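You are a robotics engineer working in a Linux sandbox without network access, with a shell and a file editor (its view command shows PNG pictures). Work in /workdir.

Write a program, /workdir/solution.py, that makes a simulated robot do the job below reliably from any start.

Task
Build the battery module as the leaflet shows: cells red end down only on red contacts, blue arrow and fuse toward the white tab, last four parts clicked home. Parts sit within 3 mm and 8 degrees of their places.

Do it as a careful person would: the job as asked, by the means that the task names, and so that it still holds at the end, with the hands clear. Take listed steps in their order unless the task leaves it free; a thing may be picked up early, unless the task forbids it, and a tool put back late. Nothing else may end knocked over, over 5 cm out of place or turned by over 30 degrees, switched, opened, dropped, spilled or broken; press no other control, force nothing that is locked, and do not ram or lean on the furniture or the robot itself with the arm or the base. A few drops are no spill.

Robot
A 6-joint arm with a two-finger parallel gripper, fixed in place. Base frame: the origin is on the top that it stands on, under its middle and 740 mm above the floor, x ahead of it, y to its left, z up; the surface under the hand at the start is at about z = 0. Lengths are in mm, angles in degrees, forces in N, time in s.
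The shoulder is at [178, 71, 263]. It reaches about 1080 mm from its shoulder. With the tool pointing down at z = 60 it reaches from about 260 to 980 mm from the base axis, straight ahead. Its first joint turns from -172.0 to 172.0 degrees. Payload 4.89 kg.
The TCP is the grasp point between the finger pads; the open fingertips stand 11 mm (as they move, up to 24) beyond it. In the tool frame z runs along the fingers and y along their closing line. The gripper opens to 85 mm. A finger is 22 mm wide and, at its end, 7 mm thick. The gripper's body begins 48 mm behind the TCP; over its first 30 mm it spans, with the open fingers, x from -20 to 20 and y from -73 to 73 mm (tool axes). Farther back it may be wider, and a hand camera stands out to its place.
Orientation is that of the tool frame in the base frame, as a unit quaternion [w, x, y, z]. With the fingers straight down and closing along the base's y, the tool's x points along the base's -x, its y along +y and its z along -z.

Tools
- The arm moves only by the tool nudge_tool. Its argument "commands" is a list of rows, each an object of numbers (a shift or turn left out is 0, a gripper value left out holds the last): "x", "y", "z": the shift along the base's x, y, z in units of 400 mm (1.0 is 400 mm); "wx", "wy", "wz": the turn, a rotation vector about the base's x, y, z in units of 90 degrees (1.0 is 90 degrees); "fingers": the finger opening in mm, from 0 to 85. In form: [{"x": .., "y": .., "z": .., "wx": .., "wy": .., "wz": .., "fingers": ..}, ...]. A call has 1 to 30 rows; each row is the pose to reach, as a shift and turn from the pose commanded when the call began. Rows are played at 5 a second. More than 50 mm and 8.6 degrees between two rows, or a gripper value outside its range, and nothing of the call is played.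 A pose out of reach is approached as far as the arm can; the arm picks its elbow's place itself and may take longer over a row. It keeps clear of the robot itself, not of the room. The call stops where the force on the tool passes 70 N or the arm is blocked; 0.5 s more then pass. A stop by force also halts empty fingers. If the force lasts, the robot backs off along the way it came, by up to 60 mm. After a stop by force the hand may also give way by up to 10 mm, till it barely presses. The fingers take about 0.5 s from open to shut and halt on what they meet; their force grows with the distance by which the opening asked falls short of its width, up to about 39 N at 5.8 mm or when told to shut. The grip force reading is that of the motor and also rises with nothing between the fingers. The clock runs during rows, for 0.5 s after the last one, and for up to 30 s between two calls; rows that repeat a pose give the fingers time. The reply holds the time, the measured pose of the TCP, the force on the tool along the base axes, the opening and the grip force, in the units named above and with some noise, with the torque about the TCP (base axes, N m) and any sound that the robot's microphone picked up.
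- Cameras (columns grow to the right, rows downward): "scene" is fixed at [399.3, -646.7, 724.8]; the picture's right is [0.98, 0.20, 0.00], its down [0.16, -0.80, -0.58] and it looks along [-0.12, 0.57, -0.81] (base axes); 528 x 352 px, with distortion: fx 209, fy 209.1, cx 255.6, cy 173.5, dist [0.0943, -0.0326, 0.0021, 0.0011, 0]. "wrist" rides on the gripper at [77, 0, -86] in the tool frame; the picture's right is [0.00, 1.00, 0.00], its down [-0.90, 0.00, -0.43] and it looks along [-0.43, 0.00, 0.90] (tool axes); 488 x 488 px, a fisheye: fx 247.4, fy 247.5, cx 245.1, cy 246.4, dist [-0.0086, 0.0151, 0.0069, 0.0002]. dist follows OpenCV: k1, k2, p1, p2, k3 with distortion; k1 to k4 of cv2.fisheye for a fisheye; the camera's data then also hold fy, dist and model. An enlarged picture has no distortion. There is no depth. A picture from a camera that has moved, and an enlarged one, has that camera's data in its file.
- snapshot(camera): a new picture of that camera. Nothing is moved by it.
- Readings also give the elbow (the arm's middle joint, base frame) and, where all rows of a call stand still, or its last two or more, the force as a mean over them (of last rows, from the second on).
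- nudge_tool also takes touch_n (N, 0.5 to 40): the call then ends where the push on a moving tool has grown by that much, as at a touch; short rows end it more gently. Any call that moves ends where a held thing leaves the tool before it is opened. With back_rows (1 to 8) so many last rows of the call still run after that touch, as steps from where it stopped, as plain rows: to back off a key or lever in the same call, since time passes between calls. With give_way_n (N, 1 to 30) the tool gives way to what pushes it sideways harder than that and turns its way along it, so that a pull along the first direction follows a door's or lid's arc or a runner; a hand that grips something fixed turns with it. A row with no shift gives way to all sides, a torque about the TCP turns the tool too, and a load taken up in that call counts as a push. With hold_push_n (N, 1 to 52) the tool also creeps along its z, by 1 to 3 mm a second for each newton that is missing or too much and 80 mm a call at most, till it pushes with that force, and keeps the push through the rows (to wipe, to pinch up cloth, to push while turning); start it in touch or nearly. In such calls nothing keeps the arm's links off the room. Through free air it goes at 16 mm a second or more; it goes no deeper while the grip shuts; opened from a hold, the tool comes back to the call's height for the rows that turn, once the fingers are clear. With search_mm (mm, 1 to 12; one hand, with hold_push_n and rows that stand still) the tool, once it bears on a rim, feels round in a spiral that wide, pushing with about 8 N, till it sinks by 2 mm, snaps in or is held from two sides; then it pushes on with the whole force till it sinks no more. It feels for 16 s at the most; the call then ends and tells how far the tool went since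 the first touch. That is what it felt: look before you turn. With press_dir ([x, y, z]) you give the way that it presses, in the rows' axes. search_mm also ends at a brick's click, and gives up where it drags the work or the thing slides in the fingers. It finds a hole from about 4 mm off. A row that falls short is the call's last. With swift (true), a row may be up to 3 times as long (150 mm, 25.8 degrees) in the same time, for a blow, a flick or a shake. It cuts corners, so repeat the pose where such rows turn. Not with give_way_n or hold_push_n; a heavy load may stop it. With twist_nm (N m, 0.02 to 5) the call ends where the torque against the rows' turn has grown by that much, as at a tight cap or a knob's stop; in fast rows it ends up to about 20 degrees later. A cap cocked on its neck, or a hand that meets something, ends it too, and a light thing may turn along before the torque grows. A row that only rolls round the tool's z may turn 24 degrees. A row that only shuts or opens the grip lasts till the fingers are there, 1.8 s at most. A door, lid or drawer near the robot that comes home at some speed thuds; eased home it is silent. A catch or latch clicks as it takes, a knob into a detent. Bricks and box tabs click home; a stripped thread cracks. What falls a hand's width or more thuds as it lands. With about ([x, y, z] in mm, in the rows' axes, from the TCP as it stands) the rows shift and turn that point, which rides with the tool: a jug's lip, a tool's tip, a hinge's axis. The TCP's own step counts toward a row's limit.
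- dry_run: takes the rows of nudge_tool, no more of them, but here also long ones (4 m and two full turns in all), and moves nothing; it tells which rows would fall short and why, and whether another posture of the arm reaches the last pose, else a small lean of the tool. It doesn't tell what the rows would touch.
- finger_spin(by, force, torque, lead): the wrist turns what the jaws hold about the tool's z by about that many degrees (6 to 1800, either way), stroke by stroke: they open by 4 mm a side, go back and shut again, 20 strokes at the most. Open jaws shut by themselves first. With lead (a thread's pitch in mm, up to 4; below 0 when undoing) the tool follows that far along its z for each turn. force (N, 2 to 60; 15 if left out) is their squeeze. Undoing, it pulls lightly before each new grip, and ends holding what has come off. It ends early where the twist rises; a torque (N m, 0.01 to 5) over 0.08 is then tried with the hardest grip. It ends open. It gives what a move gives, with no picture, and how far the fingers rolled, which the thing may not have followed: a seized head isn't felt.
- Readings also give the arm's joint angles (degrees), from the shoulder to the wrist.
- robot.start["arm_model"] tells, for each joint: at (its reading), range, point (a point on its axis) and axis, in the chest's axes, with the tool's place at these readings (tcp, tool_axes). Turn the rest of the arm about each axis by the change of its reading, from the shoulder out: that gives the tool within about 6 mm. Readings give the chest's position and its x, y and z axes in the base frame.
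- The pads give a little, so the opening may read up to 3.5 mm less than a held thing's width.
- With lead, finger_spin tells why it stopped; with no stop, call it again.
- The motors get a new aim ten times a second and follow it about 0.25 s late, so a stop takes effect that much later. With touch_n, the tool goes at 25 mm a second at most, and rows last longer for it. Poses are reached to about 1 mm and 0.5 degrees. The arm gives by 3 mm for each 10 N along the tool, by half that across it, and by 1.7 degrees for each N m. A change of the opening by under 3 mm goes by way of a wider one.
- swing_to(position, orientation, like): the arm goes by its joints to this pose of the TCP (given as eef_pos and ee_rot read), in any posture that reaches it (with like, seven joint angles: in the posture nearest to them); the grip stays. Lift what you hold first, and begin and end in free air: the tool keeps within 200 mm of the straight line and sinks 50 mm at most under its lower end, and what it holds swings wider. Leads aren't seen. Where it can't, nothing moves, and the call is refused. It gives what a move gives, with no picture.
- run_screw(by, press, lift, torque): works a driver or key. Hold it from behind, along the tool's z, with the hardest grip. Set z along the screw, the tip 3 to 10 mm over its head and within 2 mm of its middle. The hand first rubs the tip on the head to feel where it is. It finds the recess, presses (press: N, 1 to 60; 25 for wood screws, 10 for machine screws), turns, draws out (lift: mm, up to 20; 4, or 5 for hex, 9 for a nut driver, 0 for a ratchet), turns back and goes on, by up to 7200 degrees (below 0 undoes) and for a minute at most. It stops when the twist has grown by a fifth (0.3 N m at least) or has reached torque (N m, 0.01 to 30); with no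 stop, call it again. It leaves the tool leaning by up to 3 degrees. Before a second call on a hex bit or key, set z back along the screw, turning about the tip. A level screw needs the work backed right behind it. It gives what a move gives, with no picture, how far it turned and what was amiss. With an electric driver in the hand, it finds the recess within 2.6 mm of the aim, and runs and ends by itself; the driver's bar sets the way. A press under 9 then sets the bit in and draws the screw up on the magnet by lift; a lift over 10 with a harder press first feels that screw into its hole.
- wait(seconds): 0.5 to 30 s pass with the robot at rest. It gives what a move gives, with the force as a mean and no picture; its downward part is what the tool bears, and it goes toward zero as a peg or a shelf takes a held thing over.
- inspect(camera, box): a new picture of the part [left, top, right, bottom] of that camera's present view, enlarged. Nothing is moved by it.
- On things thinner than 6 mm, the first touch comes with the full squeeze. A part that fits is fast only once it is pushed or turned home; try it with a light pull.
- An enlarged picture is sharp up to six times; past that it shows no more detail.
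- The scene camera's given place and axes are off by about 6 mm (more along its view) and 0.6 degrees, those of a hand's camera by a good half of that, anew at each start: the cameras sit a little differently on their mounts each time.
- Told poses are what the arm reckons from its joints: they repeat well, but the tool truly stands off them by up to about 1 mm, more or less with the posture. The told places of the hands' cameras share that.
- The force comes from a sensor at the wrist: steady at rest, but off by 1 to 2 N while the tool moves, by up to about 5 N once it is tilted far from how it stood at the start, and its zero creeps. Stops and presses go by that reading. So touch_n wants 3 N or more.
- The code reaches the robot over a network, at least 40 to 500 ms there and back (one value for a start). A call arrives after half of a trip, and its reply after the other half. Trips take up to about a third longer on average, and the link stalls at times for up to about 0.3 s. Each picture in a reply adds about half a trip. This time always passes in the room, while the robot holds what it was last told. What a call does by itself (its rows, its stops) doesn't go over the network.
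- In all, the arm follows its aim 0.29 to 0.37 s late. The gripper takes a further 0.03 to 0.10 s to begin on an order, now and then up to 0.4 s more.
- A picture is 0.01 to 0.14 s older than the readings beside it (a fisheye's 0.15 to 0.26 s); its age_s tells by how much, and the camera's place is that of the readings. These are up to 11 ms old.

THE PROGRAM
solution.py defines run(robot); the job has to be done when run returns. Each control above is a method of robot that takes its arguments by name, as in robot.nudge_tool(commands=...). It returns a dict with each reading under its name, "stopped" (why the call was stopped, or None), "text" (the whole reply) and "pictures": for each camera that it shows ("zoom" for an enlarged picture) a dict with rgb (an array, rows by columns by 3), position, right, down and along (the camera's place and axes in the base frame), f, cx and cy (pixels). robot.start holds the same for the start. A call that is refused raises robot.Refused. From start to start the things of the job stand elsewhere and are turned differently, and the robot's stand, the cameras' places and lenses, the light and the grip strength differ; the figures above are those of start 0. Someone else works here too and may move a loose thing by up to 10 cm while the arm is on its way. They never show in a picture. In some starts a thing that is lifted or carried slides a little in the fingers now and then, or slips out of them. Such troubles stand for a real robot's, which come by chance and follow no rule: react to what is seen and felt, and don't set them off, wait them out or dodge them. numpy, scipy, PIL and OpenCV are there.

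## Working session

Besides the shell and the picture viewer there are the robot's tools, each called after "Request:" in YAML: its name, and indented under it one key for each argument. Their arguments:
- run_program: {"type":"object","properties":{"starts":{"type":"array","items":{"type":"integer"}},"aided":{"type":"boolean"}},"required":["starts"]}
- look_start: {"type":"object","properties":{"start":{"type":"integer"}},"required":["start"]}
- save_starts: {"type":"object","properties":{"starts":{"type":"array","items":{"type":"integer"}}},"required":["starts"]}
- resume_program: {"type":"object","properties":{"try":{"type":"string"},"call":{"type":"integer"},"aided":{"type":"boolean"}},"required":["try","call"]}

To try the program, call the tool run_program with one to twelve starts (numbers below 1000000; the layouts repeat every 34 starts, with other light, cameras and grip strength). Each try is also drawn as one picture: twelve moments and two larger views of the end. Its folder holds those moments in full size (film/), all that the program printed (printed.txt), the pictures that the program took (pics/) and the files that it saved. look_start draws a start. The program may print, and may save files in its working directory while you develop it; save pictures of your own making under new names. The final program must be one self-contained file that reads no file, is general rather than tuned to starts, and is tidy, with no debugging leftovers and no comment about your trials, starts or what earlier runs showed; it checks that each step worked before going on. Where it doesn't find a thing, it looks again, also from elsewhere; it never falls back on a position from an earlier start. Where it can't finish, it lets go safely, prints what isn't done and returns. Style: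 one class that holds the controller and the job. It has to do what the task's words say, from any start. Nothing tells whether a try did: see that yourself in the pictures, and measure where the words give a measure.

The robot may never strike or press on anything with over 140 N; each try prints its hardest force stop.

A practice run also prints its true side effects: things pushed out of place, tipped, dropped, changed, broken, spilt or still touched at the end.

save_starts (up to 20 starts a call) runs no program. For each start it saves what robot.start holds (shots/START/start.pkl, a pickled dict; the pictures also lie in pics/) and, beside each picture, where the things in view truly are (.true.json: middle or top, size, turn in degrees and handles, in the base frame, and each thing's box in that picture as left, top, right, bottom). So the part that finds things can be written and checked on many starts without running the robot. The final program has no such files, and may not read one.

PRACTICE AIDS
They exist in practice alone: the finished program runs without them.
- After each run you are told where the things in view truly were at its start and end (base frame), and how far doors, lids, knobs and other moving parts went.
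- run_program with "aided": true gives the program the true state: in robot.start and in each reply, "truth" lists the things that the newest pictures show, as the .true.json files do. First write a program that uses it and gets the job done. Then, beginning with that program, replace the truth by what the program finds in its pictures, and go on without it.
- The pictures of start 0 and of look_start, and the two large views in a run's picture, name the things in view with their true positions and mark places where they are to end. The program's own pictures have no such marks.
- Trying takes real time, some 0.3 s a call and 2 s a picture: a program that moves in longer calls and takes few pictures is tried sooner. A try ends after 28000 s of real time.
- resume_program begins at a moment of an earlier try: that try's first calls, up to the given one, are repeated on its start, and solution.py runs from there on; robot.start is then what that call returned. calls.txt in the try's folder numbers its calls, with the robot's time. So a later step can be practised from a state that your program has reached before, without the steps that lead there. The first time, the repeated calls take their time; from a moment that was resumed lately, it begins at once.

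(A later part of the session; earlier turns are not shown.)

View /workdir/dev/m.png

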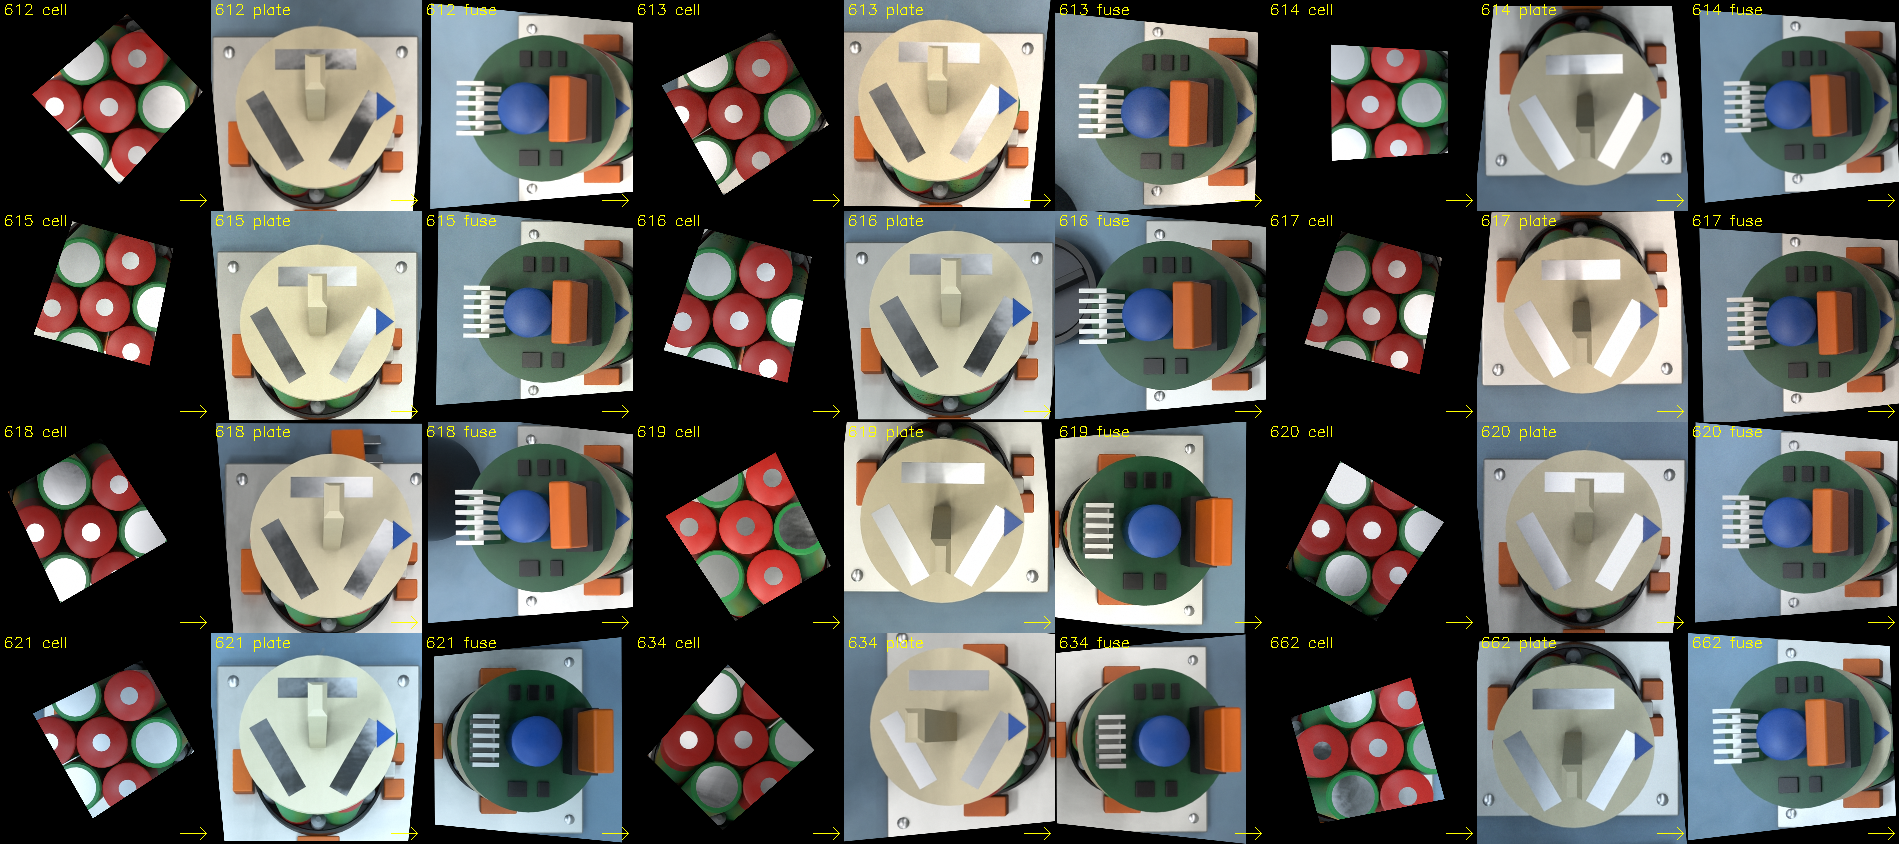

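View /workdir/dev/m2.png

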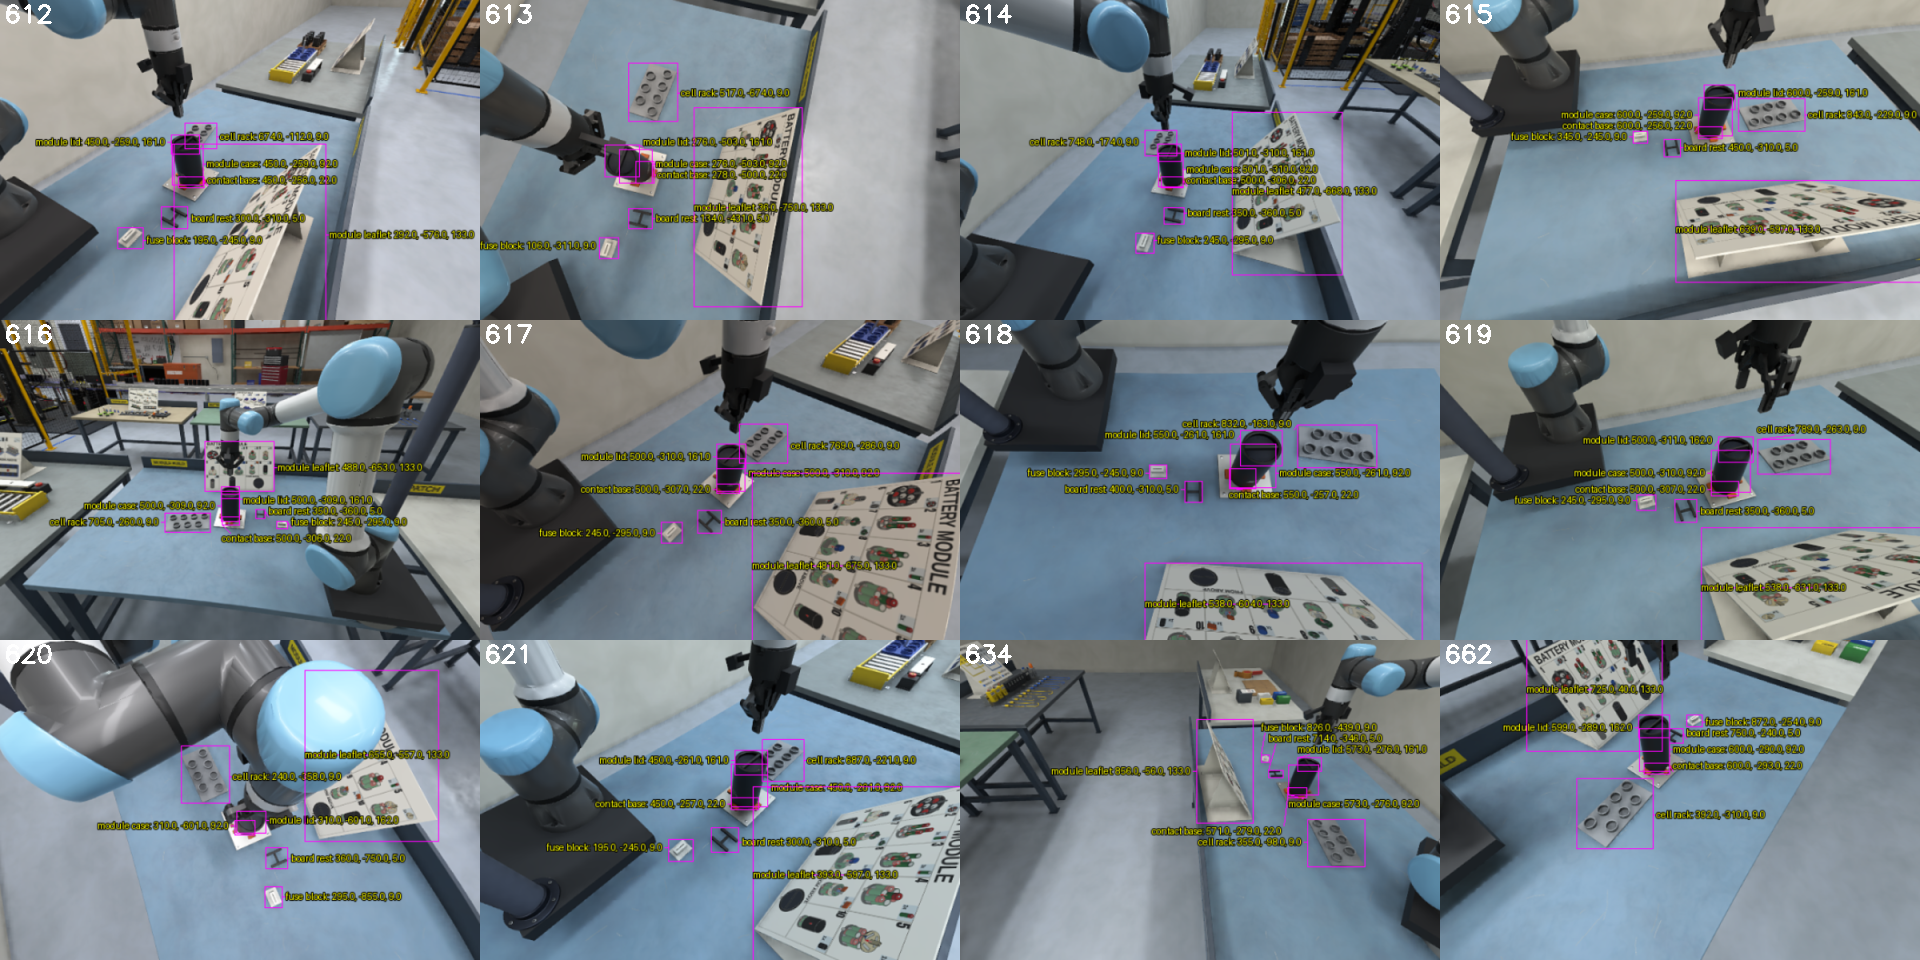

